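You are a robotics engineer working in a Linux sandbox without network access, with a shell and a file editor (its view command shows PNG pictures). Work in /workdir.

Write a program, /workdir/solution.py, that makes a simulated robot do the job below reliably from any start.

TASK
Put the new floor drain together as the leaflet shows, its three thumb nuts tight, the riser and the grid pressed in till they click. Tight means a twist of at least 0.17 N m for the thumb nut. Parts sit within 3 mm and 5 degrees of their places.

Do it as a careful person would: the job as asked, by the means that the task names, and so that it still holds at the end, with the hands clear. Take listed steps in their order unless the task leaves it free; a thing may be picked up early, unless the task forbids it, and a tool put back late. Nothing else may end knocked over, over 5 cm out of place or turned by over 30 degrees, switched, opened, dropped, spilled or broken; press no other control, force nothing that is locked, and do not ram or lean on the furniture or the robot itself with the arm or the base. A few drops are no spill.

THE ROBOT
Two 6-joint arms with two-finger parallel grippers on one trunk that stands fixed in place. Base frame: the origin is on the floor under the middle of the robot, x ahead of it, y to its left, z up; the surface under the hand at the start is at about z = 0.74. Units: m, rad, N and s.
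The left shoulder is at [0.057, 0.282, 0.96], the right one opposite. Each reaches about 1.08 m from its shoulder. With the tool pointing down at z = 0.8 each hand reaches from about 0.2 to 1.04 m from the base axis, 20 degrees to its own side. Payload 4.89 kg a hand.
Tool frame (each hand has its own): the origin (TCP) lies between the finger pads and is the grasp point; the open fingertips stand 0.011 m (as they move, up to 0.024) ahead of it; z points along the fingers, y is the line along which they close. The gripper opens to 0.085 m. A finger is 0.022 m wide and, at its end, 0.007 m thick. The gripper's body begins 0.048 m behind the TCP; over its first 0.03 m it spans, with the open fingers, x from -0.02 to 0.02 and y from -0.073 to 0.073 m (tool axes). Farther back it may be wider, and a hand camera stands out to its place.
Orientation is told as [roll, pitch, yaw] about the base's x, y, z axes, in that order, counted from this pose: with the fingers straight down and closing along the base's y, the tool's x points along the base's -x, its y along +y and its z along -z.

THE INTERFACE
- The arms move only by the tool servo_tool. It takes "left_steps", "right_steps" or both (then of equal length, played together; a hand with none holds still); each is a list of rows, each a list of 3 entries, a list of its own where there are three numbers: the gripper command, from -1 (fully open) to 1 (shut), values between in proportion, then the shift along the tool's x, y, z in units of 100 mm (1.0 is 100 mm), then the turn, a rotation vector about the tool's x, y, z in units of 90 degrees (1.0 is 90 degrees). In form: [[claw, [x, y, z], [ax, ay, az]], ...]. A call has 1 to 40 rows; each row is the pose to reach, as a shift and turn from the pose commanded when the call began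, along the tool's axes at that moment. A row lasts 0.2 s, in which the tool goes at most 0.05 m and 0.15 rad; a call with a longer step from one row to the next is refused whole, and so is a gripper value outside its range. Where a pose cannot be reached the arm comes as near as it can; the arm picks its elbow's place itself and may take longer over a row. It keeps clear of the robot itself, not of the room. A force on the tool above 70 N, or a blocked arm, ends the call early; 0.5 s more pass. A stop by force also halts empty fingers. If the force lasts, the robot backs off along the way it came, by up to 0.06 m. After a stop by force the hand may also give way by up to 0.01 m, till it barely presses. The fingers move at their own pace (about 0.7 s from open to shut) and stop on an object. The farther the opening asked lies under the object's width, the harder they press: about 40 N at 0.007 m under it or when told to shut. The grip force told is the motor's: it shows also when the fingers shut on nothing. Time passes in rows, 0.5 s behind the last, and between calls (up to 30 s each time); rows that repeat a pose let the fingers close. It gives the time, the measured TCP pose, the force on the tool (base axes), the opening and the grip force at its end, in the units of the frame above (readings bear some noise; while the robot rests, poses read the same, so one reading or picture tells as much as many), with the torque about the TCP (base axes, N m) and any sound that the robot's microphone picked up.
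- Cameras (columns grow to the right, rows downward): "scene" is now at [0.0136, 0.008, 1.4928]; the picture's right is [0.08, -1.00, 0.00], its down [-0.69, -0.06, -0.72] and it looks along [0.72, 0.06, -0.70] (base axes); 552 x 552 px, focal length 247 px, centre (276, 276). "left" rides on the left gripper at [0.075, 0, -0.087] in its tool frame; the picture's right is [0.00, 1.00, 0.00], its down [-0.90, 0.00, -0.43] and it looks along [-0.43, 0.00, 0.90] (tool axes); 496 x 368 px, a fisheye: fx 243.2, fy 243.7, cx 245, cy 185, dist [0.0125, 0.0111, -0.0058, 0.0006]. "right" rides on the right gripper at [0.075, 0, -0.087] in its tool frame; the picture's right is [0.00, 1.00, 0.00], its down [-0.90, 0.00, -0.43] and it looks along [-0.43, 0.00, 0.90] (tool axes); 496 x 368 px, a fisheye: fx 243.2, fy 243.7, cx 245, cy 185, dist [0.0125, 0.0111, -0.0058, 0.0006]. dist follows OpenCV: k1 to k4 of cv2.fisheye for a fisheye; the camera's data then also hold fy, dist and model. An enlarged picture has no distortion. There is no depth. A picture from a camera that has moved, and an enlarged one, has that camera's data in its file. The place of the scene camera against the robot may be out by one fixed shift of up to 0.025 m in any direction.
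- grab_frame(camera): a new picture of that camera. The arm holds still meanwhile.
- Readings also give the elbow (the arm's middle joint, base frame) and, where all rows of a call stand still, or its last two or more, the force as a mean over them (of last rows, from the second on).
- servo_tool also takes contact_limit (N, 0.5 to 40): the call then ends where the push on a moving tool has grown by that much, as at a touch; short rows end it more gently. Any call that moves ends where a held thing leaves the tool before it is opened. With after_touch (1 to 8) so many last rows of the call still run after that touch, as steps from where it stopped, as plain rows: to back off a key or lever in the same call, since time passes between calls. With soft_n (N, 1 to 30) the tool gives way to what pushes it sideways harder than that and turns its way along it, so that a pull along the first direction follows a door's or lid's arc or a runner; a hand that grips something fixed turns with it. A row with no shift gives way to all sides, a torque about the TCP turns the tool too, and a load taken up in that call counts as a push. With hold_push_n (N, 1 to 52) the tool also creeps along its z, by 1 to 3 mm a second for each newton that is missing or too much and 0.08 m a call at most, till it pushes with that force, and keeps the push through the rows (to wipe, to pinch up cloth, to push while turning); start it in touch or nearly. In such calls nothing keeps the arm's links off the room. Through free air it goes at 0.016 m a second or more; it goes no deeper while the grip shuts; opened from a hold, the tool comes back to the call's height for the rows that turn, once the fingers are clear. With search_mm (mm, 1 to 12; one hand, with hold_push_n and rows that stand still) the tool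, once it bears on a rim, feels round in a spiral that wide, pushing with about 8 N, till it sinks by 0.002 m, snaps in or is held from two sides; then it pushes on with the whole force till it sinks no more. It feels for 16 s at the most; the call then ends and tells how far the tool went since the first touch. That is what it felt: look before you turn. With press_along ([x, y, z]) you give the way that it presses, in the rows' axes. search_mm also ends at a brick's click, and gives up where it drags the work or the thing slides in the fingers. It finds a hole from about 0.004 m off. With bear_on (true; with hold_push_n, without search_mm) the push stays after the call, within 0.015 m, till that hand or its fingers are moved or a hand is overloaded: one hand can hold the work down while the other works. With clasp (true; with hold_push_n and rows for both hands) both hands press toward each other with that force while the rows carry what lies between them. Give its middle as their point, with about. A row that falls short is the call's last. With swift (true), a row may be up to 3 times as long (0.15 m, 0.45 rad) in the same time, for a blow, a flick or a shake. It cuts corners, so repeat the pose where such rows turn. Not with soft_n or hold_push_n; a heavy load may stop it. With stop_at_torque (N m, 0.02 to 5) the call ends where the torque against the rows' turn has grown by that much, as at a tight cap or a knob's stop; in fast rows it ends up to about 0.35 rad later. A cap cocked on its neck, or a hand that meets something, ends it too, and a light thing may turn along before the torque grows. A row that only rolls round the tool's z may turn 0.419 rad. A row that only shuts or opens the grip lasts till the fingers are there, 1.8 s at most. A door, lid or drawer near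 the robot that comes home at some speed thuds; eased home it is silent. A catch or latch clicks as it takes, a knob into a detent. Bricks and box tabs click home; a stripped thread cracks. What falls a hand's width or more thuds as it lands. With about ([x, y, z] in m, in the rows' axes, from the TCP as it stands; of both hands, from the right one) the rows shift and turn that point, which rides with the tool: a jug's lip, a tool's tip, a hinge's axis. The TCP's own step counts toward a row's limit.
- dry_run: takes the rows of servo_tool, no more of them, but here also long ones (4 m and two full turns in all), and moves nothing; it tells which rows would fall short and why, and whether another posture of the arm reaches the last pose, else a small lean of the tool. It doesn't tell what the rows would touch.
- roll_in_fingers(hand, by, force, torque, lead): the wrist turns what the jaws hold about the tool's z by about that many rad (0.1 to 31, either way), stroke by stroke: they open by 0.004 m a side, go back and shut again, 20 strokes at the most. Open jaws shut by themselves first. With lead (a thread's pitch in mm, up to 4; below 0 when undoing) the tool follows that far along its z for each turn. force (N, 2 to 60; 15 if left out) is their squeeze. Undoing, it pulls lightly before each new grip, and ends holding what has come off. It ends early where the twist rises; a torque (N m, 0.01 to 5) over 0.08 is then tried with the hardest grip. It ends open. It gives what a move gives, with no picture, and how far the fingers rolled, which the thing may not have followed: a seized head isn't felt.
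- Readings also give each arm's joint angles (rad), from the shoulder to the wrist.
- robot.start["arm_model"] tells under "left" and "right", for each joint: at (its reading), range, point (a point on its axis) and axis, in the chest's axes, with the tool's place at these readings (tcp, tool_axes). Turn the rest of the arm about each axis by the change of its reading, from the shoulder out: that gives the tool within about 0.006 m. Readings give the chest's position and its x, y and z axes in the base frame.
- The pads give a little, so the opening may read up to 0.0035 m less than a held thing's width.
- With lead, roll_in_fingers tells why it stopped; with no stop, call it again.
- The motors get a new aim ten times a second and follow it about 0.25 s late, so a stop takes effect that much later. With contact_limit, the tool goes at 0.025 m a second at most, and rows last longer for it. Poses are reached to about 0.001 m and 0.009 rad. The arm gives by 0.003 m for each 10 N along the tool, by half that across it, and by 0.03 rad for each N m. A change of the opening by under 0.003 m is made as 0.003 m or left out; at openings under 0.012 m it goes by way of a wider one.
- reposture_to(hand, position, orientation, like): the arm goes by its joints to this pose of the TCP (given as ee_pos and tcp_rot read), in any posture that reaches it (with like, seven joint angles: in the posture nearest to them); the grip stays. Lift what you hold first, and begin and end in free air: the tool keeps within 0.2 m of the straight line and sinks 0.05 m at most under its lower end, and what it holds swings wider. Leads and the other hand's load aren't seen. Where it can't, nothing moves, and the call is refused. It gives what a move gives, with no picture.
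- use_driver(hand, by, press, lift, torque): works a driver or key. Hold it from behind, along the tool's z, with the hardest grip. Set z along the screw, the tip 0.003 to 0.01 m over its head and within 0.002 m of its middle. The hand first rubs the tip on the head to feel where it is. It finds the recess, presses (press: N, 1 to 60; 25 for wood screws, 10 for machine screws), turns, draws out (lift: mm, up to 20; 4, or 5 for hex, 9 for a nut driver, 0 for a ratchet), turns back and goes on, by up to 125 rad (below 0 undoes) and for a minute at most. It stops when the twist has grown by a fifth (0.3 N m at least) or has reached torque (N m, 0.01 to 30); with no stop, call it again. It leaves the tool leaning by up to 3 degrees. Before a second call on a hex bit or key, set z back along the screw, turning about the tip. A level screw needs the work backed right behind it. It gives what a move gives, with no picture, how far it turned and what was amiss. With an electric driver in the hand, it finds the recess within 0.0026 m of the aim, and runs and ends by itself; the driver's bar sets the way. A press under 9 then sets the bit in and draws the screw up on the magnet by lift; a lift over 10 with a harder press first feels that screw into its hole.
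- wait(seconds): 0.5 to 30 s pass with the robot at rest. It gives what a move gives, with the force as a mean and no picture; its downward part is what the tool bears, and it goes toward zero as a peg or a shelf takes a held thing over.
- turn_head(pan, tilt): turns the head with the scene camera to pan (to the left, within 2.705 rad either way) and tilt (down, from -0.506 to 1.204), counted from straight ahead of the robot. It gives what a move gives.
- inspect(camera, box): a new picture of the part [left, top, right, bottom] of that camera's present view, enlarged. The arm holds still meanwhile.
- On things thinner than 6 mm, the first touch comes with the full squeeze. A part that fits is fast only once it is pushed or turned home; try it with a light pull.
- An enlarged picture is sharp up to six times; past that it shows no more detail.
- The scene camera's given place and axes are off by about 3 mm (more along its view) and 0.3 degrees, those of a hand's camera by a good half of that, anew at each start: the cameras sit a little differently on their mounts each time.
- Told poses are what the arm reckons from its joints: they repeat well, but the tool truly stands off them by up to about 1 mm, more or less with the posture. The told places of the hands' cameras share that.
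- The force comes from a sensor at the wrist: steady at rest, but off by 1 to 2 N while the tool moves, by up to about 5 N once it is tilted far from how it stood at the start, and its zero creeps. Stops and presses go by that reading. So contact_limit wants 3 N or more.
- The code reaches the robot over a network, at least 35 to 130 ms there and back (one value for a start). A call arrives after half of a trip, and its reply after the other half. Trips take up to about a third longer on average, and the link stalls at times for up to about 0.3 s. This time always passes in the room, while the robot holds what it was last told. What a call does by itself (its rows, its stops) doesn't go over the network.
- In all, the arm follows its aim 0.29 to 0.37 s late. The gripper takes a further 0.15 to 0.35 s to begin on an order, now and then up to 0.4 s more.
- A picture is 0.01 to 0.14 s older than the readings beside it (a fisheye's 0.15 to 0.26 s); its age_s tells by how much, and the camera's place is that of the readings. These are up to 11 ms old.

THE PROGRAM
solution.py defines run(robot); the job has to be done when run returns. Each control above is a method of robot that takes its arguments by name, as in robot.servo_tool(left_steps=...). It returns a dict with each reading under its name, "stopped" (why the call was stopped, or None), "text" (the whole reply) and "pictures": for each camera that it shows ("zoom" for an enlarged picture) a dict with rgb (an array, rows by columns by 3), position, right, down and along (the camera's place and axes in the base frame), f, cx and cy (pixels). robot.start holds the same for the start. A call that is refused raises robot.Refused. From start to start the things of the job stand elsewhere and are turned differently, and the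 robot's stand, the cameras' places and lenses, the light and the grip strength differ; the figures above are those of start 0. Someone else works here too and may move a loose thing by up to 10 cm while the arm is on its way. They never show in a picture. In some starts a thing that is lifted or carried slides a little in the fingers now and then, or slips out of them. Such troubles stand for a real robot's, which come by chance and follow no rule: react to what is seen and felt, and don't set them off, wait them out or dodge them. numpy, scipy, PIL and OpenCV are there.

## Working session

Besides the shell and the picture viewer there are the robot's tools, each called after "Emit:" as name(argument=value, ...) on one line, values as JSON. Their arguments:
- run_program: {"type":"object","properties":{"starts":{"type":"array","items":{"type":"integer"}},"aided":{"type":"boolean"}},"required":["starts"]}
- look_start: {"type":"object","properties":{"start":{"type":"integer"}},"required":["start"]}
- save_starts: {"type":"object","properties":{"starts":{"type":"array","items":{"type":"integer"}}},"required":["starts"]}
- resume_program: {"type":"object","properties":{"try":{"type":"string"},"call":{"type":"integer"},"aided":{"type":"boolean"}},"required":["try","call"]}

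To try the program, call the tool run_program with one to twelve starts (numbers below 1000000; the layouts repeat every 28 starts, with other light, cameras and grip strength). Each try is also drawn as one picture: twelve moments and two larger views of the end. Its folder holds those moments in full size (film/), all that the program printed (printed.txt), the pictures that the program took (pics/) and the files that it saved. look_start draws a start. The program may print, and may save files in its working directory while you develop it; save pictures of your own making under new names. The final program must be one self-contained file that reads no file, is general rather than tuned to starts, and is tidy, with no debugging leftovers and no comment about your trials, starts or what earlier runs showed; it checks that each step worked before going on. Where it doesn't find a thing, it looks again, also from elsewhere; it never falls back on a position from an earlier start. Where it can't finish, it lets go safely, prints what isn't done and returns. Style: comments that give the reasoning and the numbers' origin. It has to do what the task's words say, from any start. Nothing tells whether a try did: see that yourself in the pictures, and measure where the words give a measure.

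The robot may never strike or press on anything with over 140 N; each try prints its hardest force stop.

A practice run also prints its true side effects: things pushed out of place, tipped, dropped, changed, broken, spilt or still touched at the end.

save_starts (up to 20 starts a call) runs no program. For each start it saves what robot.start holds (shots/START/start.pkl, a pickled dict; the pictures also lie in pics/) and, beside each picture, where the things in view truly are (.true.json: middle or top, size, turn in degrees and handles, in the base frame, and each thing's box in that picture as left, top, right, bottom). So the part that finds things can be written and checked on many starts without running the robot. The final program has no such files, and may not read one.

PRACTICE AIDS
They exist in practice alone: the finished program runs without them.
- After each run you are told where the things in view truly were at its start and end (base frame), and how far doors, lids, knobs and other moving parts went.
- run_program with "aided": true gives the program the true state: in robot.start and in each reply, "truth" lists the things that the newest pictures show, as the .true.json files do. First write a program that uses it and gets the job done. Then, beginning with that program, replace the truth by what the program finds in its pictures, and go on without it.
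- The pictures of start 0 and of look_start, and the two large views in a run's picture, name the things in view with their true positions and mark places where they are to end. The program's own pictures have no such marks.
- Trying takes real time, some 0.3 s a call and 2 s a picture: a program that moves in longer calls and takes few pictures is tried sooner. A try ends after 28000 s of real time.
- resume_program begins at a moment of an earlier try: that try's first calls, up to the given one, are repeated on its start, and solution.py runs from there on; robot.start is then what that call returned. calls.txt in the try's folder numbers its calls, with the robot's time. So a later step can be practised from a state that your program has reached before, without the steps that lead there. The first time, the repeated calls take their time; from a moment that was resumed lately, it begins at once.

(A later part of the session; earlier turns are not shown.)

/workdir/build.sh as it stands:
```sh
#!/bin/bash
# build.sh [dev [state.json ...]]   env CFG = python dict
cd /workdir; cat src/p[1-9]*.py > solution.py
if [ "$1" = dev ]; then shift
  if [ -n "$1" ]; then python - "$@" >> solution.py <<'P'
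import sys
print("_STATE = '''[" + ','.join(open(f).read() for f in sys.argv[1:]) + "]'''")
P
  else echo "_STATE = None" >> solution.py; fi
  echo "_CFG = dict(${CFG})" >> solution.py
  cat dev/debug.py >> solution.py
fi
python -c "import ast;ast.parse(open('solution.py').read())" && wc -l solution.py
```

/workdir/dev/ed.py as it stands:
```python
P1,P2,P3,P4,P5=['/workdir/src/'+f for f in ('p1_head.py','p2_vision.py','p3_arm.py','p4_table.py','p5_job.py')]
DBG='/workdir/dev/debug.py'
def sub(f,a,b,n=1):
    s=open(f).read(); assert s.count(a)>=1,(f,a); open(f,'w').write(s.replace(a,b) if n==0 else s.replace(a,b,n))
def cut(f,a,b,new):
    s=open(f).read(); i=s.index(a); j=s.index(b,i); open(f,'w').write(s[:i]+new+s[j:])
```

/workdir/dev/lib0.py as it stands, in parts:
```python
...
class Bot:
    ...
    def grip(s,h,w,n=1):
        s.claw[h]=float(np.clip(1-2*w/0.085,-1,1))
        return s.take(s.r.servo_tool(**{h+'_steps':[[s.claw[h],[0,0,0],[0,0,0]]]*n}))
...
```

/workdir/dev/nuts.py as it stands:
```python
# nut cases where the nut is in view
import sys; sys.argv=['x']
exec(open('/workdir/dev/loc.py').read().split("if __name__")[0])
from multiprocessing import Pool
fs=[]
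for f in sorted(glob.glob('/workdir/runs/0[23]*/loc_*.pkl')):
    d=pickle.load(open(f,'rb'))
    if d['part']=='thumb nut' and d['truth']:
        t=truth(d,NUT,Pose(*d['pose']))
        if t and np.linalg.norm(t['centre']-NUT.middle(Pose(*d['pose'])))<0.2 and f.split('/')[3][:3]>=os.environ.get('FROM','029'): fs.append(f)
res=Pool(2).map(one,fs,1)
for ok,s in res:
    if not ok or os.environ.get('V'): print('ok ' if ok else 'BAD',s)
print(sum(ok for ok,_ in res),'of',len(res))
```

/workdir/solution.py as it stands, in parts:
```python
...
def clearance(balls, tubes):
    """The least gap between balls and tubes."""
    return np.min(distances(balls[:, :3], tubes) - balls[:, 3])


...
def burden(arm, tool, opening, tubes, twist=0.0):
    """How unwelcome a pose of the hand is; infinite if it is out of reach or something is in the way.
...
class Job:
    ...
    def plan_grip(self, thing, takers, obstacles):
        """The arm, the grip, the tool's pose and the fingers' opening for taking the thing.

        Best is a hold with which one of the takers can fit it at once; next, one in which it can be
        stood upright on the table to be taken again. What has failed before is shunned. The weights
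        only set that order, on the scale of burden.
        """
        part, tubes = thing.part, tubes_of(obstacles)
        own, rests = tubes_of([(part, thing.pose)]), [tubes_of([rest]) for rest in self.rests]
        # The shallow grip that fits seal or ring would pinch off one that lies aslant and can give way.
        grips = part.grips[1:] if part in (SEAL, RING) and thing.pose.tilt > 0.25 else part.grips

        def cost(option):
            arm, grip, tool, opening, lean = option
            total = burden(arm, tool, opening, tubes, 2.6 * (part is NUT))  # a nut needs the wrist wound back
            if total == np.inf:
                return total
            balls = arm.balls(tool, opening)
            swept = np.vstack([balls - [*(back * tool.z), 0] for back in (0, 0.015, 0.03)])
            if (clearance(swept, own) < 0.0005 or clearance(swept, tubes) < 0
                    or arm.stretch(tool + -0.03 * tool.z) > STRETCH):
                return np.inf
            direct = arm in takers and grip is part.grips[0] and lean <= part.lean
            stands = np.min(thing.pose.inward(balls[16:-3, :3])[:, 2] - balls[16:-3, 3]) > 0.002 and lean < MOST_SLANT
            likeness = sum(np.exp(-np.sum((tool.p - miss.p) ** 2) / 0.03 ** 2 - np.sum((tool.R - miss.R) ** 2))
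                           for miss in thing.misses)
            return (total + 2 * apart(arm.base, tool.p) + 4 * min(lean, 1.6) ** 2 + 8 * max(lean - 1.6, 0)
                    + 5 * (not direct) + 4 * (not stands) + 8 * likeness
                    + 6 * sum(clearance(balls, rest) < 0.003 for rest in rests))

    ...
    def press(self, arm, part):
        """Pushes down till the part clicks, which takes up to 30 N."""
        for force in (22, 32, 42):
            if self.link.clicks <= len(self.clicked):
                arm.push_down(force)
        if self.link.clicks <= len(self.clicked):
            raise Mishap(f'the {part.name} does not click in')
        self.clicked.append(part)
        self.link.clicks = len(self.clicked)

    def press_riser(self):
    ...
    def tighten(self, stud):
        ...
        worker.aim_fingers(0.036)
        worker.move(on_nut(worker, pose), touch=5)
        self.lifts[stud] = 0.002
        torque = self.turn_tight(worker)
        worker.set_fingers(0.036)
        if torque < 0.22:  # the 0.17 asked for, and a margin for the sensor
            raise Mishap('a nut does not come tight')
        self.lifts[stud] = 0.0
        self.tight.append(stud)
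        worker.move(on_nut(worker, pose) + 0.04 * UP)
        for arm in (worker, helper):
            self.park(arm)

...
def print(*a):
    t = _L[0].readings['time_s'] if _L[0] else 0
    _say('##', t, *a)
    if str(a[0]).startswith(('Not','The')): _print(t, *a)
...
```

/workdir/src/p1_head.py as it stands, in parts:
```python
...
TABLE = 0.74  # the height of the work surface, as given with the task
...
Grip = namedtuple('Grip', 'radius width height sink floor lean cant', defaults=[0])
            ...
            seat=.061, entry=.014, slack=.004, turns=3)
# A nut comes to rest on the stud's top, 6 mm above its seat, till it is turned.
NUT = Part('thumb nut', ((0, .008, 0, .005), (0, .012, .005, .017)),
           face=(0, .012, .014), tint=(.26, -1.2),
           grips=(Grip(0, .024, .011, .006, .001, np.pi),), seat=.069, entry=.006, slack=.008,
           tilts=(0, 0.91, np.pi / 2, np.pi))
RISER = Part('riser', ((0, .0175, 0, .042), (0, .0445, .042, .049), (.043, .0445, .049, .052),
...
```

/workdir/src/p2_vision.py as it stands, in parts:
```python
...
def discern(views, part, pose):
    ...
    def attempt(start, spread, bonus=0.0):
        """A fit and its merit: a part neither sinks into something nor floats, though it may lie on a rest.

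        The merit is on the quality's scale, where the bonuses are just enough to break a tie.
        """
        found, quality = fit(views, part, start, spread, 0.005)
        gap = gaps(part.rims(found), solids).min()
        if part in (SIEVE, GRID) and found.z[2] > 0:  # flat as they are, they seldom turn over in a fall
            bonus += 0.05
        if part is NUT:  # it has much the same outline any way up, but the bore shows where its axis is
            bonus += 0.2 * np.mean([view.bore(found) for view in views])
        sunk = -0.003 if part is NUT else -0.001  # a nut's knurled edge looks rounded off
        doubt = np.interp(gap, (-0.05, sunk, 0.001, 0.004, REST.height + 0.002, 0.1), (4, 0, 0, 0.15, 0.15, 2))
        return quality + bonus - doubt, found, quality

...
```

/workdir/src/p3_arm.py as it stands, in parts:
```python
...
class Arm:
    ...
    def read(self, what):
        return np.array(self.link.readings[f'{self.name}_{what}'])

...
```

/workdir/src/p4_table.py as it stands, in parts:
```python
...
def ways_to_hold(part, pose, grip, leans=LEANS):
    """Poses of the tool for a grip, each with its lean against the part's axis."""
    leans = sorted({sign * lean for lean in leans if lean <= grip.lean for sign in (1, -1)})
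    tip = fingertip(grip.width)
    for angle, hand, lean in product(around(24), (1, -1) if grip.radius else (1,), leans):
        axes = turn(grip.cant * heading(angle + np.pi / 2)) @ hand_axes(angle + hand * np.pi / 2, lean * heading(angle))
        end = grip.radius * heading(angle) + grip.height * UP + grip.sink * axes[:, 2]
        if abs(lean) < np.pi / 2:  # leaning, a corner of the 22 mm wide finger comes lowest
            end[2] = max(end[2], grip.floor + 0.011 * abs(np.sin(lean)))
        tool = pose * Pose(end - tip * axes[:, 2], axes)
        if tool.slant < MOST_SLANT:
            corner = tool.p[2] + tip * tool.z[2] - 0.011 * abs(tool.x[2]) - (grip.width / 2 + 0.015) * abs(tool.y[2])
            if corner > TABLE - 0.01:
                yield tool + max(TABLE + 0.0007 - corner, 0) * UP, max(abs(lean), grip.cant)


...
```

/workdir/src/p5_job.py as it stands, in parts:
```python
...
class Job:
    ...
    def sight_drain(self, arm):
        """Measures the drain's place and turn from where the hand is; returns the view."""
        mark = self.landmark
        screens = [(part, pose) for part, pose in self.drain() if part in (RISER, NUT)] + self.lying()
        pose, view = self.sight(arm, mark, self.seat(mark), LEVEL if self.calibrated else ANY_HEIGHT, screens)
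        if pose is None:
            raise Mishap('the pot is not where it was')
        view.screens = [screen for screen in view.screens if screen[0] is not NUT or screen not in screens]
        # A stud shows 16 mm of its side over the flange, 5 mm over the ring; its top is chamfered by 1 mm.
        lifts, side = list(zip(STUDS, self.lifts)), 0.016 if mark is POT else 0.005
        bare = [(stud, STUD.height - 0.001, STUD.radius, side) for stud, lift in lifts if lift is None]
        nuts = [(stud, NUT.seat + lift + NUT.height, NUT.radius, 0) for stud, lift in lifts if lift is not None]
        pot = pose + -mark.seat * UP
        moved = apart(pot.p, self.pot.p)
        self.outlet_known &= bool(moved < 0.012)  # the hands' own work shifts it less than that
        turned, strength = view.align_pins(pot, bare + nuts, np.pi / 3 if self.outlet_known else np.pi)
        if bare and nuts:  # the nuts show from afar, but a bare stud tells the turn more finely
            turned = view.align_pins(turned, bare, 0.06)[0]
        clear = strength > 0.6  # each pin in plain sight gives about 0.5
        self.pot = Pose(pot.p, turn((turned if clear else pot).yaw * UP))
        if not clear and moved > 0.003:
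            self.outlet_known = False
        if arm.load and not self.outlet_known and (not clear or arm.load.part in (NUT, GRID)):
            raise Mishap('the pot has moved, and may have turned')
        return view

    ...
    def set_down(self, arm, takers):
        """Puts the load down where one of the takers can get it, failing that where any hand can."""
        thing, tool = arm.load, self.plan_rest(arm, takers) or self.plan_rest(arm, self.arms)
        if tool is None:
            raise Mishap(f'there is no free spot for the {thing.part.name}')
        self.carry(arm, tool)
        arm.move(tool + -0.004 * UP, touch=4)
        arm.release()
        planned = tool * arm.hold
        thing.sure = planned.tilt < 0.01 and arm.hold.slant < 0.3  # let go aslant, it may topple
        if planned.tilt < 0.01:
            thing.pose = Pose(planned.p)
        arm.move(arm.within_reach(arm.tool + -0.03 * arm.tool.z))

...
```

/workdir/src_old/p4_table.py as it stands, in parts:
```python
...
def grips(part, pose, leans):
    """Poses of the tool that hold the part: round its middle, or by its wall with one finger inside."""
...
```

Emit:
run_program(starts=[115,117,120,121,124,113,119,123], aided=true)

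```text
start 115: the program ran to its end; ended at 723 s after 349 calls; force stops 0; side effects: none; picture: runs/034_start115/film.png
truly, at the start (base frame, m): drain pot middle [0.817, -0.049, 0.777], turned -84.0 degrees; trap cup middle [0.665, -0.041, 0.762], turned -137.0 degrees; flange seal middle [0.848, -0.21, 0.754], turned -90.0 degrees; clamp ring middle [0.736, 0.313, 0.756], turned -73.0 degrees; hair sieve middle [0.863, 0.103, 0.754], turned -1.0 degrees; thumb nut middle [0.638, 0.092, 0.748], turned 70.0 degrees; thumb nut middle [0.875, 0.222, 0.748], turned -177.0 degrees; thumb nut middle [0.689, -0.158, 0.748], turned 54.0 degrees; drain riser middle [0.692, -0.262, 0.782], turned -30.0 degrees; drain grid middle [0.857, -0.46, 0.748], turned 173.0 degrees; ring rest middle [0.736, 0.313, 0.746], turned -73.0 degrees
truly, at the end (base frame, m): drain pot middle [0.818, -0.049, 0.777], turned -84.0 degrees; trap cup middle [0.807, -0.05, 0.766], turned -140.0 degrees; clamp ring middle [0.806, -0.05, 0.805], turned -83.0 degrees; hair sieve middle [0.863, 0.102, 0.754], turned -1.0 degrees; thumb nut middle [0.86, 0.074, 0.754], turned 105.0 degrees; thumb nut middle [0.833, 0.005, 0.748], turned -124.0 degrees; thumb nut middle [0.743, -0.057, 0.823], turned 86.0 degrees; drain riser middle [0.692, -0.262, 0.782], turned -30.0 degrees; drain grid middle [0.857, -0.46, 0.748], turned 173.0 degrees; ring rest middle [0.736, 0.313, 0.746], turned -73.0 degrees; seal rest middle [0.848, -0.209, 0.746], turned -90.0 degrees
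723.3 Not done: start a thumb nut, start a thumb nut, tighten a thumb nut, tighten a thumb nut, tighten a thumb nut, fit the riser, press the riser in, fit the sieve, press the grid in.

start 117: the program ran to its end; ended at 1432 s after 722 calls; force stops 0; side effects: none; picture: runs/034_start117/film.png
truly, at the start (base frame, m): drain pot middle [0.856, 0.016, 0.777], turned -99.0 degrees; trap cup middle [0.73, 0.193, 0.762], turned -118.0 degrees; flange seal middle [0.887, -0.174, 0.754], turned -98.0 degrees; clamp ring middle [0.741, 0.347, 0.756], turned -88.0 degrees; hair sieve middle [0.879, 0.306, 0.754], turned -4.0 degrees; thumb nut middle [0.613, 0.299, 0.748], turned -27.0 degrees; thumb nut middle [0.65, 0.202, 0.748], turned -32.0 degrees; thumb nut middle [0.689, -0.004, 0.748], turned 19.0 degrees; drain riser middle [0.697, -0.29, 0.782], turned 85.0 degrees; drain grid middle [0.678, -0.137, 0.748], turned 81.0 degrees; ring rest middle [0.741, 0.347, 0.746], turned -88.0 degrees; seal rest middle [0.887, -0.174, 0.746], turned -98.0 degrees
truly, at the end (base frame, m): drain pot middle [0.775, 0.107, 0.777], turned -97.0 degrees; trap cup middle [0.763, 0.107, 0.766], turned -114.0 degrees; clamp ring middle [0.763, 0.108, 0.805], turned -97.0 degrees; hair sieve middle [0.764, 0.108, 0.82], turned -61.0 degrees; thumb nut middle [0.788, 0.049, 0.817], turned 126.0 degrees; thumb nut middle [0.802, 0.159, 0.817], turned 100.0 degrees; thumb nut middle [0.7, 0.116, 0.817], turned -150.0 degrees; drain riser middle [0.763, 0.108, 0.8], turned 34.0 degrees; drain grid middle [0.763, 0.108, 0.846], turned 83.0 degrees; ring rest middle [0.741, 0.347, 0.746], turned -88.0 degrees
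1431.5 The drain is put together.

start 120: the program ran to its end; ended at 1592 s after 874 calls; force stops 0; side effects: none; picture: runs/034_start120/film.png
truly, at the start (base frame, m): drain pot middle [0.81, -0.091, 0.777], turned -90.0 degrees; trap cup middle [1.042, 0.132, 0.762], turned -101.0 degrees; flange seal middle [0.903, -0.307, 0.754], turned -87.0 degrees; clamp ring middle [0.776, 0.218, 0.756], turned -58.0 degrees; hair sieve middle [0.982, -0.055, 0.754], turned -32.0 degrees; thumb nut middle [0.672, -0.148, 0.748], turned -163.0 degrees; thumb nut middle [0.882, 0.031, 0.748], turned 149.0 degrees; thumb nut middle [0.798, 0.051, 0.748], turned -6.0 degrees; drain riser middle [0.747, -0.284, 0.782], turned -10.0 degrees; drain grid middle [0.802, -0.45, 0.748], turned -33.0 degrees; ring rest middle [0.776, 0.218, 0.746], turned -58.0 degrees; seal rest middle [0.903, -0.307, 0.746], turned -87.0 degrees
truly, at the end (base frame, m): drain pot middle [0.793, -0.093, 0.777], turned -108.0 degrees; trap cup middle [0.782, -0.09, 0.766], turned -148.0 degrees; clamp ring middle [0.782, -0.09, 0.805], turned -109.0 degrees; hair sieve middle [0.783, -0.09, 0.82], turned -124.0 degrees; thumb nut middle [0.722, -0.069, 0.817], turned -59.0 degrees; thumb nut middle [0.83, -0.047, 0.817], turned -66.0 degrees; thumb nut middle [0.795, -0.152, 0.817], turned 156.0 degrees; drain riser middle [0.782, -0.09, 0.8], turned 58.0 degrees; drain grid middle [0.782, -0.09, 0.846], turned 71.0 degrees; ring rest middle [0.776, 0.218, 0.746], turned -58.0 degrees
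1591.6 The drain is put together.

start 121: the program ran to its end; ended at 1375 s after 675 calls; force stops 0; side effects: none; picture: runs/034_start121/film.png
truly, at the start (base frame, m): drain pot middle [0.764, 0.026, 0.777], turned -175.0 degrees; trap cup middle [0.914, 0.086, 0.762], turned 9.0 degrees; flange seal middle [0.858, -0.255, 0.754], turned -110.0 degrees; clamp ring middle [0.674, 0.28, 0.756], turned -82.0 degrees; hair sieve middle [0.945, 0.234, 0.754], turned -63.0 degrees; thumb nut middle [0.639, 0.127, 0.748], turned 162.0 degrees; thumb nut middle [0.651, -0.118, 0.748], turned 101.0 degrees; thumb nut middle [0.708, -0.121, 0.748], turned 8.0 degrees; drain riser middle [0.702, -0.212, 0.782], turned -1.0 degrees; drain grid middle [0.75, -0.474, 0.748], turned 67.0 degrees; ring rest middle [0.674, 0.28, 0.746], turned -82.0 degrees
truly, at the end (base frame, m): drain pot middle [0.77, 0.021, 0.777], turned 173.0 degrees; trap cup middle [0.771, 0.032, 0.766], turned 5.0 degrees; clamp ring middle [0.771, 0.032, 0.805], turned -66.0 degrees; hair sieve middle [0.771, 0.032, 0.82], turned -159.0 degrees; thumb nut middle [0.78, 0.095, 0.817], turned 50.0 degrees; thumb nut middle [0.822, -0.007, 0.817], turned 56.0 degrees; thumb nut middle [0.712, 0.007, 0.817], turned -21.0 degrees; drain riser middle [0.771, 0.032, 0.8], turned -42.0 degrees; drain grid middle [0.771, 0.032, 0.846], turned 82.0 degrees; ring rest middle [0.674, 0.28, 0.746], turned -82.0 degrees; seal rest middle [0.858, -0.256, 0.746], turned -110.0 degrees
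1374.5 The drain is put together.

start 124: the program ran to its end; ended at 754 s after 375 calls; force stops 0; side effects: none; picture: runs/034_start124/film.png
truly, at the start (base frame, m): drain pot middle [0.737, 0.104, 0.777], turned -94.0 degrees; trap cup middle [0.94, 0.089, 0.762], turned -35.0 degrees; flange seal middle [0.875, -0.225, 0.754], turned -117.0 degrees; clamp ring middle [0.741, 0.309, 0.756], turned -91.0 degrees; hair sieve middle [0.952, -0.087, 0.754], turned -179.0 degrees; thumb nut middle [0.608, 0.168, 0.748], turned -15.0 degrees; thumb nut middle [0.869, 0.331, 0.748], turned 77.0 degrees; thumb nut middle [0.664, -0.082, 0.748], turned 72.0 degrees; drain riser middle [0.674, -0.242, 0.782], turned 176.0 degrees; drain grid middle [0.79, -0.39, 0.748], turned 114.0 degrees; ring rest middle [0.741, 0.309, 0.746], turned -91.0 degrees; seal rest middle [0.875, -0.225, 0.746], turned -117.0 degrees
truly, at the end (base frame, m): drain pot middle [0.743, 0.112, 0.777], turned -108.0 degrees; trap cup middle [0.733, 0.116, 0.766], turned -37.0 degrees; clamp ring middle [0.733, 0.115, 0.805], turned -108.0 degrees; hair sieve middle [0.952, -0.087, 0.754], turned -179.0 degrees; thumb nut middle [0.085, -0.149, 0.054], turned -91.0 degrees; thumb nut middle [0.869, 0.331, 0.748], turned 77.0 degrees; thumb nut middle [0.681, -0.041, 0.748], turned 146.0 degrees; drain riser middle [0.674, -0.242, 0.782], turned 176.0 degrees; drain grid middle [0.79, -0.39, 0.748], turned 114.0 degrees; ring rest middle [0.741, 0.309, 0.746], turned -91.0 degrees
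753.9 Not done: start a thumb nut, start a thumb nut, start a thumb nut, tighten a thumb nut, tighten a thumb nut, tighten a thumb nut, fit the riser, press the riser in, fit the sieve, press the grid in.

start 113: the program ran to its end; ended at 977 s after 527 calls; force stops 0; side effects: none; picture: runs/034_start113/film.png
truly, at the start (base frame, m): drain pot middle [0.863, 0.062, 0.777], turned -90.0 degrees; trap cup middle [1.04, 0.004, 0.762], turned -44.0 degrees; flange seal middle [0.928, -0.163, 0.754], turned -97.0 degrees; clamp ring middle [0.902, 0.372, 0.756], turned -64.0 degrees; hair sieve middle [1.078, 0.265, 0.754], turned -14.0 degrees; thumb nut middle [0.942, 0.175, 0.748], turned -96.0 degrees; thumb nut middle [0.808, 0.199, 0.748], turned 2.0 degrees; thumb nut middle [0.722, 0.132, 0.748], turned -173.0 degrees; drain riser middle [0.759, -0.166, 0.782], turned 114.0 degrees; drain grid middle [0.86, -0.368, 0.748], turned 120.0 degrees; ring rest middle [0.902, 0.372, 0.746], turned -64.0 degrees
truly, at the end (base frame, m): drain pot middle [0.818, 0.054, 0.777], turned -113.0 degrees; trap cup middle [0.807, 0.057, 0.766], turned -23.0 degrees; clamp ring middle [0.808, 0.058, 0.805], turned -113.0 degrees; hair sieve middle [1.078, 0.265, 0.754], turned -14.0 degrees; thumb nut middle [0.815, 0.128, 0.817], turned -154.0 degrees; thumb nut middle [0.859, 0.097, 0.821], turned 160.0 degrees; thumb nut middle [0.749, 0.083, 0.822], turned 109.0 degrees; drain riser middle [0.759, -0.166, 0.782], turned 114.0 degrees; drain grid middle [0.86, -0.368, 0.748], turned 120.0 degrees; ring rest middle [0.902, 0.372, 0.746], turned -64.0 degrees
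976.7 Not done: start a thumb nut, tighten a thumb nut, tighten a thumb nut, tighten a thumb nut, fit the riser, press the riser in, fit the sieve, press the grid in.

start 119: the program ran to its end; ended at 1169 s after 613 calls; force stops 0; side effects: none; picture: runs/034_start119/film.png
truly, at the start (base frame, m): drain pot middle [0.833, -0.098, 0.777], turned -84.0 degrees; trap cup middle [0.674, -0.035, 0.762], turned 23.0 degrees; flange seal middle [0.874, -0.272, 0.754], turned -98.0 degrees; clamp ring middle [0.738, 0.269, 0.756], turned -88.0 degrees; hair sieve middle [0.934, 0.13, 0.754], turned 76.0 degrees; thumb nut middle [0.674, -0.24, 0.748], turned 48.0 degrees; thumb nut middle [0.723, 0.056, 0.748], turned -39.0 degrees; thumb nut middle [0.981, -0.076, 0.748], turned -121.0 degrees; drain riser middle [0.965, -0.429, 0.782], turned 137.0 degrees; drain grid middle [0.747, -0.479, 0.748], turned -14.0 degrees; ring rest middle [0.738, 0.269, 0.746], turned -88.0 degrees; seal rest middle [0.874, -0.272, 0.746], turned -98.0 degrees
truly, at the end (base frame, m): drain pot middle [0.814, -0.08, 0.777], turned -88.0 degrees; trap cup middle [0.803, -0.08, 0.766], turned 6.0 degrees; clamp ring middle [0.802, -0.081, 0.805], turned -88.0 degrees; hair sieve middle [0.803, -0.08, 0.82], turned 109.0 degrees; thumb nut middle [0.739, -0.083, 0.817], turned -166.0 degrees; thumb nut middle [0.833, -0.024, 0.817], turned 58.0 degrees; thumb nut middle [0.836, -0.135, 0.817], turned -46.0 degrees; drain riser middle [0.802, -0.081, 0.8], turned -29.0 degrees; drain grid middle [0.802, -0.081, 0.846], turned 2.0 degrees; ring rest middle [0.738, 0.269, 0.746], turned -88.0 degrees; seal rest middle [0.858, -0.313, 0.746], turned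 -117.0 degrees
1169.1 The drain is put together.

start 123: the program ran to its end; ended at 1171 s after 601 calls; force stops 0; side effects: none; picture: runs/034_start123/film.png
truly, at the start (base frame, m): drain pot middle [0.745, 0.033, 0.777], turned -92.0 degrees; trap cup middle [0.713, 0.156, 0.762], turned -92.0 degrees; flange seal middle [0.89, -0.156, 0.754], turned -128.0 degrees; clamp ring middle [0.764, 0.299, 0.756], turned -100.0 degrees; hair sieve middle [0.927, 0.122, 0.754], turned 60.0 degrees; thumb nut middle [0.608, -0.113, 0.748], turned -174.0 degrees; thumb nut middle [0.62, -0.019, 0.748], turned 90.0 degrees; thumb nut middle [0.717, -0.16, 0.748], turned -134.0 degrees; drain riser middle [0.691, -0.29, 0.782], turned 7.0 degrees; drain grid middle [0.856, -0.405, 0.748], turned 65.0 degrees; ring rest middle [0.764, 0.299, 0.746], turned -100.0 degrees
truly, at the end (base frame, m): drain pot middle [0.745, 0.028, 0.777], turned -99.0 degrees; trap cup middle [0.734, 0.029, 0.766], turned -99.0 degrees; clamp ring middle [0.734, 0.03, 0.805], turned -100.0 degrees; hair sieve middle [0.734, 0.03, 0.82], turned 51.0 degrees; thumb nut middle [0.775, 0.079, 0.817], turned -78.0 degrees; thumb nut middle [0.671, 0.04, 0.817], turned 16.0 degrees; thumb nut middle [0.757, -0.03, 0.817], turned 3.0 degrees; drain riser middle [0.734, 0.03, 0.8], turned 141.0 degrees; drain grid middle [0.734, 0.03, 0.846], turned 80.0 degrees; ring rest middle [0.764, 0.299, 0.746], turned -100.0 degrees
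1171.4 The drain is put together.
```

```bash
cd /workdir; for s in 115 113; do echo == $s; X=">> [0-9]* \(free\|survey\|pick\|fit_part\|start\|calib\|find\)\|offsets\|slipped out" ./sm 034_start$s | sed -n '/DROP/,$p' | head -42 | cut -c1-130; done; echo == 124; ./sm 034_start124 | sed -n '/DROP/,$p' | head -8
```

```text
== 115
210 DROP nut near 0.065
248 d138 nut q=0.75 [0.742,-0.057,0.821] tilt=0.0 err [-0.6 -0.1 -2. ] tilt 0  plan l0 0.0/0.0
268 LA: the fingers missed the nut.
301 d165 nut q=0.72 [0.638,0.025,0.748] tilt=0.0 err [0. -0.2 0.5] tilt 0
325 d172 nut q=0.86 [0.637,0.025,0.748] tilt=0.0 err [-0.3 -0.1 0.5] tilt 0  plan l0 0.0/0.0
348 DROP nut near 0.126
384 d206 nut q=0.36 [0.860,0.072,0.753] tilt=52.1 err [0.5 -1.1 -0.8] tilt 54
384 >> 206 make_room nut
384 LA: the nut is not where it was last seen.
428 d223 nut q=0.31 [0.861,0.072,0.752] tilt=52.1 err [1. -1.8 -1.8] tilt 54
428 >> 223 make_room nut
428 LA: the nut is not where it was last seen.
467 d240 nut q=0.00 [0.531,-0.206,0.752] tilt=90.0 err [-211.9 -149.2 -70.2] tilt 0
467 LA: the nut is not where it was last seen.
506 d257 nut q=0.16 [0.479,-0.335,0.753] tilt=90.0 err [-264. -278.5 -69.6] tilt 0
506 >> 257 make_room nut
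506 LA: the nut is not where it was last seen.
545 d274 nut q=0.30 [0.860,0.072,0.754] tilt=52.1 err [0.1 -1.4 0.7] tilt 54
545 >> 274 make_room nut
545 LA: the nut is not where it was last seen.
586 d291 nut q=0.86 [0.875,0.222,0.748] tilt=0.0 err [0.3 0.3 0.5] tilt 0  plan l0 0.0/0.0
606 DROP nut near 0.086
643 d324 nut q=0.43 [0.859,0.074,0.752] tilt=67.8 err [-0.9 0. -1.6] tilt 54
669 d331 nut q=0.28 [0.860,0.072,0.753] tilt=52.1 err [0.4 -1.5 -0.8] tilt 54
669 >> 331 make_room nut
669 LA: the nut is not where it was last seen.
709 d348 nut q=0.31 [0.861,0.072,0.752] tilt=52.1 err [1.1 -1.7 -1.7] tilt 54
709 >> 348 make_room nut
709 LA: the nut is not where it was last seen.
723 Not done
== 113
264 DROP nut near 0.113
299 d171 nut q=0.87 [0.707,0.048,0.748] tilt=0.0 err [-0. 0.8 0.5] tilt 0  plan r0 0.0/0.0  plan l0 0.0/0.0
363 DROP nut near 0.107
398 d230 nut q=0.51 [0.781,0.174,0.751] tilt=52.1 err [-0.1 1.6 0.6] tilt 52
422 d237 nut q=0.77 [0.781,0.174,0.752] tilt=59.0 err [-0.3 1.6 1.1] tilt 52  plan l0 1.0/0.0
437 LA: the fingers missed the nut.
472 d262 nut q=0.62 [0.794,0.179,0.751] tilt=52.1 err [-0.3 1.2 0.6] tilt 53  plan l0 0.9/0.0
494 LA: the fingers missed the nut.
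530 d287 nut q=0.62 [0.795,0.162,0.751] tilt=52.1 err [0.2 0.8 0.6] tilt 57  plan l0 0.9/0.0
542 LA: the fingers missed the nut.
572 d310 nut q=0.66 [0.809,0.170,0.752] tilt=58.9 err [-0.4 1.5 1.1] tilt 57  plan l0 1.0/0.0
639 outlet -22 -113.0  plan l0 0.0/0.0
654 DROP nut near 0.062
689 d374 nut q=0.82 [0.814,0.128,0.815] tilt=180.0 err [-0.4 0.6 -1.2] tilt 180
706 d381 nut q=0.87 [0.814,0.128,0.815] tilt=180.0 err [-0.2 0.5 -1.4] tilt 180
706 >> 381 make_room nut
706 LA: there is no way to take hold of the nut.
738 d398 nut q=0.78 [0.815,0.129,0.814] tilt=180.0 err [0.1 1. -2.6] tilt 180
738 >> 398 make_room nut
738 LA: there is no way to take hold of the nut.
769 d415 nut q=0.85 [0.814,0.128,0.810] tilt=0.0 err [-0.3 0.6 -6.5] tilt 180
774 >> 417 make_room nut
774 LA: there is no way to take hold of the nut.
804 d435 nut q=0.87 [0.814,0.128,0.811] tilt=0.0 err [-0.2 0.5 -6. ] tilt 180
809 >> 437 make_room nut
809 LA: there is no way to take hold of the nut.
839 d455 nut q=0.88 [0.815,0.128,0.810] tilt=0.0 err [-0. 0.5 -6.4] tilt 180
844 >> 457 make_room nut
844 LA: there is no way to take hold of the nut.
874 d475 nut q=0.85 [0.814,0.128,0.816] tilt=180.0 err [-0.2 0.6 -0.8] tilt 180
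874 >> 475 make_room nut
874 LA: there is no way to take hold of the nut.
907 d492 nut q=0.86 [0.814,0.128,0.815] tilt=180.0 err [-0.2 0.4 -1.1] tilt 180
907 >> 492 make_room nut
907 LA: there is no way to take hold of the nut.
938 d509 nut q=0.88 [0.814,0.128,0.815] tilt=180.0 err [-0.2 0.5 -1.6] tilt 180
938 >> 509 make_room nut
938 LA: there is no way to take hold of the nut.
969 d526 nut q=0.86 [0.814,0.128,0.816] tilt=180.0 err [-0.1 0.4 -1. ] tilt 180
969 >> 526 make_room nut
969 LA: there is no way to take hold of the nut.
976 Not done
== 124
224 DROP nut near 0.077
260 d146 nut q=0.00 [0.661,0.113,0.837] tilt=90.0 err [-2.4 195.7 89.5] tilt 0
260 LA: the nut is not where it was last seen.
298 d163 nut q=0.07 [0.529,-0.515,0.752] tilt=90.0 err [-134.7 -433.2 4.6] tilt 0
298 LA: the nut is not where it was last seen.
336 d180 nut q=0.00 [0.531,-0.423,0.752] tilt=90.0 err [-132.1 -341.6 4. ] tilt 0
336 LA: the nut is not where it was last seen.
375 d197 nut q=0.00 [0.532,-0.353,0.752] tilt=90.0 err [-132. -271.4 4. ] tilt 0
```

```bash
cd /workdir; n=$(grep -n "fingers missed the nut\|fingers missed the thumb" runs/034_start113/log.txt | head -1 | cut -d: -f1); ./lg 034_start113 $((n-8)) $((n)); grep -h -A12 "plan .* slant 0.9.* lean 0.0\|plan .* slant 1.0.* lean 0.0" runs/03[34]*/log.txt runs/029*/log.txt | grep "plan \|set_fingers<grasp" | sed 's/ p=.*r=/ r=/; s/F=.*w=/w=/' | grep -A1 "slant 0.9.* lean 0.0\|slant 1.0.* lean 0.0" | grep -v "^--" | paste - - | cut -c1-150
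```

```text
## 422.4 >> 237 start_nut
## 422.4 >> 237 pick thumb nut
 plan left 0 slant 1.03 lean 0.00 twist 2.21
238 l travel<pick<bring p=[0.7443,0.1907,0.8857] r=[-0.75,0.56,1.66] F=[-2.1,1.0,-0.8] Mz=0.08 w=0.0847 g=0.1 
239 l travel<pick<bring p=[0.7425,0.1919,0.8744] r=[-0.71,0.82,1.86] F=[-1.5,0.6,-1.2] Mz=0.09 w=0.0847 g=0.1 
240 l grasp<pick<bring p=[0.7427,0.192,0.7886] r=[-0.72,0.83,1.85] F=[-1.9,0.5,-2.3] Mz=0.13 w=0.0395 g=0.1 
241 l grasp<pick<bring p=[0.7649,0.1819,0.7734] r=[-0.7,0.82,1.86] F=[-2.0,1.0,-1.7] Mz=0.08 w=0.0395 g=0.1 {'cl': 5} 
242 l set_fingers<grasp<pick p=[0.7648,0.182,0.7735] r=[-0.7,0.82,1.86] F=[-2.3,1.2,-1.5] Mz=0.07 w=0.0 g=25.8 
## 437.7 Looking afresh: the fingers missed the thumb nut.
   plan left 0 slant 1.03 lean 0.00 twist 2.21	242 t=437.7 l set_fingers<grasp<pick r=[-0.7, 0.82, 1.86] w=0.0 g=25.8   
   plan left 0 slant 0.91 lean 0.00 twist 2.49	267 t=494.1 l set_fingers<grasp<pick r=[0.57, 0.76, 2.84] w=0.0 g=25.6   
   plan left 0 slant 0.91 lean 0.00 twist -0.32	291 t=542.7 l set_fingers<grasp<pick r=[0.57, -0.75, -0.77] w=0.0 g=21.8   
   plan left 0 slant 1.03 lean 0.00 twist 1.65	315 t=594.7 l set_fingers<grasp<pick r=[-0.46, 0.95, 1.54] w=0.0239 g=31.5   
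   plan left 0 slant 0.91 lean 0.00 twist 0.38	260 t=507.9 l set_fingers<grasp<pick r=[-0.0, 0.91, 0.41] w=0.0238 g=31.1   
   plan right 0 slant 1.00 lean 0.00 twist -0.04	567 t=1147.8 r set_fingers<grasp<pick r=[-0.94, -0.4, 0.44] w=0.0079 g=30.6   
   plan left 0 slant 1.00 lean 0.00 twist 2.03	362 t=673.7 l set_fingers<grasp<pick r=[0.38, 0.95, 1.99] w=0.024 g=32.9   
   plan left 0 slant 1.00 lean 0.00 twist 1.29	479 t=916.0 l set_fingers<grasp<pick r=[-0.01, 1.01, 1.27] w=0.0235 g=32.1   
   plan right 0 slant 1.00 lean 0.00 twist -0.06	658 t=1294.1 r set_fingers<grasp<pick r=[0.93, -0.42, -0.59] w=0.0088 g=29.0   
   plan right 0 slant 1.00 lean 0.00 twist 0.16	726 t=1499.5 r set_fingers<grasp<pick r=[-0.16, -0.99, 0.43] w=0.0083 g=30.6   
```

```bash
cd /workdir; python - <<'E'
exec(open('/workdir/dev/ed.py').read())
sub(P2,"        sunk = -0.003 if part is NUT else -0.001  # a nut's knurled edge looks rounded off\n",
       "        sunk = -0.003 if part is NUT and abs(found.z[2]) < 0.9 else -0.001  # a knurled edge looks rounded off\n")
sub(P1,'''           grips=(Grip(0, .024, .011, .006, .001, np.pi),), seat=.069, entry=.006, slack=.008,
           tilts=(0, 0.91, np.pi / 2, np.pi))''','''           grips=(Grip(0, .024, .011, .006, .001, np.pi), Grip(0, .024, .011, .002, .001, np.pi)),
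           seat=.069, entry=.006, slack=.008, tilts=(0, 0.91, np.pi / 2, np.pi))''')
sub(P1,'''# A nut comes to rest on the stud's top, 6 mm above its seat, till it is turned.
''','''# A nut comes to rest on the stud's top, 6 mm above its seat, till it is turned. Fallen, it may lie on
# the edges of collar and body, at 0.91 rad; the shallow grip is for one that lies close on the ring.
''')
sub(P4,'''            if corner > TABLE - 0.01:
''','''            if corner > TABLE - (0.005 if part is NUT else 0.01):  # raised by more, the pads would miss the part
''')
sub(P5,'''        thing.sure = planned.tilt < 0.01 and arm.hold.slant < 0.3  # let go aslant, it may topple
''','''        # Let go aslant or from a makeshift grip, it may topple.
        thing.sure = planned.tilt < 0.01 and arm.hold.slant < 0.3 and arm.grip is thing.part.grips[0]
''')
sub(P5,"each pin in plain sight gives about 0.5","three pins in plain sight give 1.5 or more")
E
FROM=030 python dev/nuts.py | cut -c1-90; grep -h "pins" runs/033*/log.txt | awk -F'k=' '$2<1.2' | wc -l;  grep -h -B1 "pins" runs/033*/log.txt | grep -B1 "k=0\.[5-9]\|k=1\.[01]" | cut -c1-100 | head -20
```

```text
BAD 031_58:405 nut q=0.18 e=[ 3.3 -3.9  0. ] tilt 90/90 z=0.752 5s
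BAD 031_58:433 nut q=0.01 e=[-117.3  -28.7  -68. ] tilt 90/0 z=0.821 10s
BAD 032_60:345 nut q=0.21 e=[203.8  18.  -61.7] tilt 52/0 z=0.821 10s
BAD 034_113:237 nut q=0.77 e=[-0.3  1.6  1.1] tilt 59/52 z=0.751 4s
BAD 034_113:398 nut q=0.73 e=[ 0.1  0.6 -6.5] tilt 0/180 z=0.817 4s
BAD 034_113:415 nut q=0.85 e=[-0.3  0.6 -6.5] tilt 0/180 z=0.817 4s
BAD 034_113:435 nut q=0.87 e=[-0.2  0.5 -6. ] tilt 0/180 z=0.817 4s
BAD 034_113:455 nut q=0.88 e=[-0.   0.5 -6.4] tilt 0/180 z=0.817 4s
BAD 034_115:206 nut q=0.36 e=[ 0.5 -1.1 -0.8] tilt 52/54 z=0.754 12s
BAD 034_115:223 nut q=0.31 e=[ 1.  -1.8 -1.8] tilt 52/54 z=0.754 12s
BAD 034_115:274 nut q=0.30 e=[ 0.1 -1.4  0.7] tilt 52/54 z=0.754 12s
BAD 034_115:324 nut q=0.43 e=[-0.9  0.  -1.6] tilt 68/54 z=0.754 12s
BAD 034_115:331 nut q=0.28 e=[ 0.4 -1.5 -0.8] tilt 52/54 z=0.754 12s
BAD 034_115:348 nut q=0.31 e=[ 1.1 -1.7 -1.7] tilt 52/54 z=0.754 12s
BAD 034_117:142 nut q=0.26 e=[50.3 36.6 79.8] tilt 165/180 z=0.748 11s
BAD 034_117:329 nut q=0.29 e=[ 1.2 -1.   7.4] tilt 90/180 z=0.748 4s
BAD 034_123:191 nut q=0.74 e=[-0.7  0.2  3.5] tilt 176/0 z=0.748 12s
BAD 034_124:300 nut q=0.45 e=[ 1.2 -0.4  3.6] tilt 52/180 z=0.748 9s
BAD 034_124:307 nut q=0.47 e=[ 0.6 -1.   3.6] tilt 52/180 z=0.748 7s
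57 of 76
58
   fit pot q=0.88 p=[0.7705, 0.0861, 0.7398] moved(tool)=[ 0.5 -0.6  0.4] tilt=0.0 err [-0.2  0.3  0
   pins yaw=-77.3 turned=0.4 k=1.01
--
   pins yaw=-1.5 turned=-1.0 k=2.18
   pins yaw=-1.5 turned=-0.0 k=0.61
--
   pins yaw=-13.7 turned=-2.2 k=2.00
   pins yaw=-13.5 turned=0.2 k=0.61
--
   pins yaw=-13.4 turned=0.2 k=2.19
   pins yaw=-13.4 turned=-0.0 k=0.54
--
   pins yaw=4.5 turned=-1.4 k=2.23
   pins yaw=4.5 turned=-0.0 k=0.58
--
   fit pot q=0.63 p=[0.7588, -0.0611, 0.7401] moved(tool)=[-0.2 -1.8 -0.1] tilt=0.0 err [ 0.8 -1.1  
   pins yaw=0.6 turned=0.8 k=1.19
--
   pins yaw=-4.3 turned=-4.3 k=2.19
   pins yaw=-4.3 turned=-0.0 k=0.63
```

```bash
cd /workdir; ls runs/034_start113/state_{23,38,39}*; CFG="until='tighten'" ./build.sh dev runs/034_start113/state_381.json runs/034_start113/state_237.json
```

```text
runs/034_start113/state_237.json
runs/034_start113/state_381.json
runs/034_start113/state_398.json
1963 solution.py
```

Emit:
resume_program(try="034_start113", call=381, aided=true)

```text
start 113: the program ran to its end; ended at 1174 s after 203 calls; force stops 0; side effects: none; picture: runs/035_start113/film.png
truly, at the start (base frame, m): drain pot middle [0.863, 0.062, 0.777], turned -90.0 degrees; trap cup middle [1.04, 0.004, 0.762], turned -44.0 degrees; flange seal middle [0.928, -0.163, 0.754], turned -97.0 degrees; clamp ring middle [0.902, 0.372, 0.756], turned -64.0 degrees; hair sieve middle [1.078, 0.265, 0.754], turned -14.0 degrees; thumb nut middle [0.942, 0.175, 0.748], turned -96.0 degrees; thumb nut middle [0.808, 0.199, 0.748], turned 2.0 degrees; thumb nut middle [0.722, 0.132, 0.748], turned -173.0 degrees; drain riser middle [0.759, -0.166, 0.782], turned 114.0 degrees; drain grid middle [0.86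, -0.368, 0.748], turned 120.0 degrees; ring rest middle [0.902, 0.372, 0.746], turned -64.0 degrees
truly, at the end (base frame, m): drain pot middle [0.817, 0.053, 0.777], turned -113.0 degrees; trap cup middle [0.807, 0.057, 0.766], turned -23.0 degrees; clamp ring middle [0.807, 0.057, 0.805], turned -112.0 degrees; hair sieve middle [1.078, 0.265, 0.754], turned -14.0 degrees; thumb nut middle [0.815, -0.006, 0.817], turned 3.0 degrees; thumb nut middle [0.858, 0.096, 0.817], turned 158.0 degrees; thumb nut middle [0.748, 0.082, 0.817], turned -88.0 degrees; drain riser middle [0.759, -0.166, 0.782], turned 114.0 degrees; drain grid middle [0.86, -0.368, 0.748], turned 120.0 degrees; ring rest middle [0.902, 0.372, 0.746], turned -64.0 degrees
1174.1 The drain is put together.
```

```bash
cd /workdir; X="offsets" ./sm 035_start113 | cut -c1-150 | head -24; for s in 117 120 121 119 123; do echo == $s; X=">> [0-9]* \(free\|survey\|pick\|fit_part\|start\|calib\|find\|tighten\|set_down\)\|offsets\|slipped out" ./sm 034_start$s | sed -n '/DROP [rsg]/,$p' | grep "DROP\|LA\|make" | cut -c1-130; done
```

```text
0 >> 384 free_hands
710 >> 385 survey
736 d401 nut q=0.87 [0.814,0.128,0.815] tilt=180.0 err [-0.1 0.3 -1.4] tilt 180
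736 >> 401 start_nut
736 >> 401 pick nut  plan l1 0.0/3.1
749 >> 406 set_down left
779 d419 nut q=0.86 [0.870,0.196,0.748] tilt=180.0 err [-0.7 1.1 0.5] tilt 180
779 >> 419 pick nut  plan l1 0.9/2.2
794 >> 425 set_down left
823 d439 nut q=0.64 [0.876,0.198,0.752] tilt=90.5 err [-0.3 1.3 0.1] tilt 90
823 >> 439 pick nut  plan l1 0.0/1.6
841 >> 444 set_down left
866 d457 nut q=0.65 [0.877,0.198,0.751] tilt=52.1 err [0.2 1.3 0.6] tilt 52
866 >> 457 pick nut  plan l1 0.1/0.8
882 >> 462 set_down left
906 d475 nut q=0.89 [0.875,0.199,0.748] tilt=0.0 err [-0.2 0.4 0.5] tilt 0
906 >> 475 pick nut  plan l0 0.0/0.0
952 >> 500 tighten 0
1025 >> 528 tighten 1
1104 >> 557 tighten 2
1174 The drain is put together.
== 117
1035 DROP riser near 0.087
1228 DROP sieve near 0.076
1369 DROP grid near 0.142
== 120
1207 DROP riser near 0.030
1379 DROP sieve near 0.155
1484 DROP grid near 0.085
== 121
1042 DROP riser near 0.058
1174 DROP sieve near 0.056
1303 DROP grid near 0.202
== 119
807 DROP riser near 0.105
1008 DROP sieve near 0.039
1104 DROP grid near 0.148
== 123
872 DROP riser near 0.023
935 LA: the fingers missed the riser.
1049 DROP sieve near 0.005
1106 DROP grid near 0.030
```

```bash
cd /workdir; python - <<'E'
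exec(open('/workdir/dev/ed.py').read())
sub(P5,'''                    + 6 * sum(clearance(balls, rest) < 0.003 for rest in rests))''','''                    + 6 * sum(clearance(balls, rest) < 0.003 for rest in rests) - 300 * min(grip.sink, 0.006))''')
sub(P5,'''        stood upright on the table to be taken again. What has failed before is shunned. The weights
        only set that order, on the scale of burden.
''','''        stood upright on the table to be taken again. Shunned are what has failed before, brushing a rest
        and a shallow grip. The weights only set that order, on the scale of burden.
''')
sub(P5,'''        self.tight.append(stud)
''','''        self.tight.append(stud)
        print(f'A thumb nut is tight, at {torque:.2f} N m.')
''')
sub(P5,'''        self.clicked.append(part)
''','''        self.clicked.append(part)
        print(f'The {part.name} has clicked in.')
''')
E
./build.sh; grep -n "print(" solution.py; awk 'length>120' solution.py | wc -l
```

```text
1796 solution.py
1557:        print(f'The {part.name} has clicked in.')
1698:        print(f'A thumb nut is tight, at {torque:.2f} N m.')
1775:                print(f'Looking afresh: {mishap}.')
1781:            print('The drain is put together.')
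1792:        print('Not done: ' + ', '.join(name for name, _ in self.to_do()) + '.')
0
```

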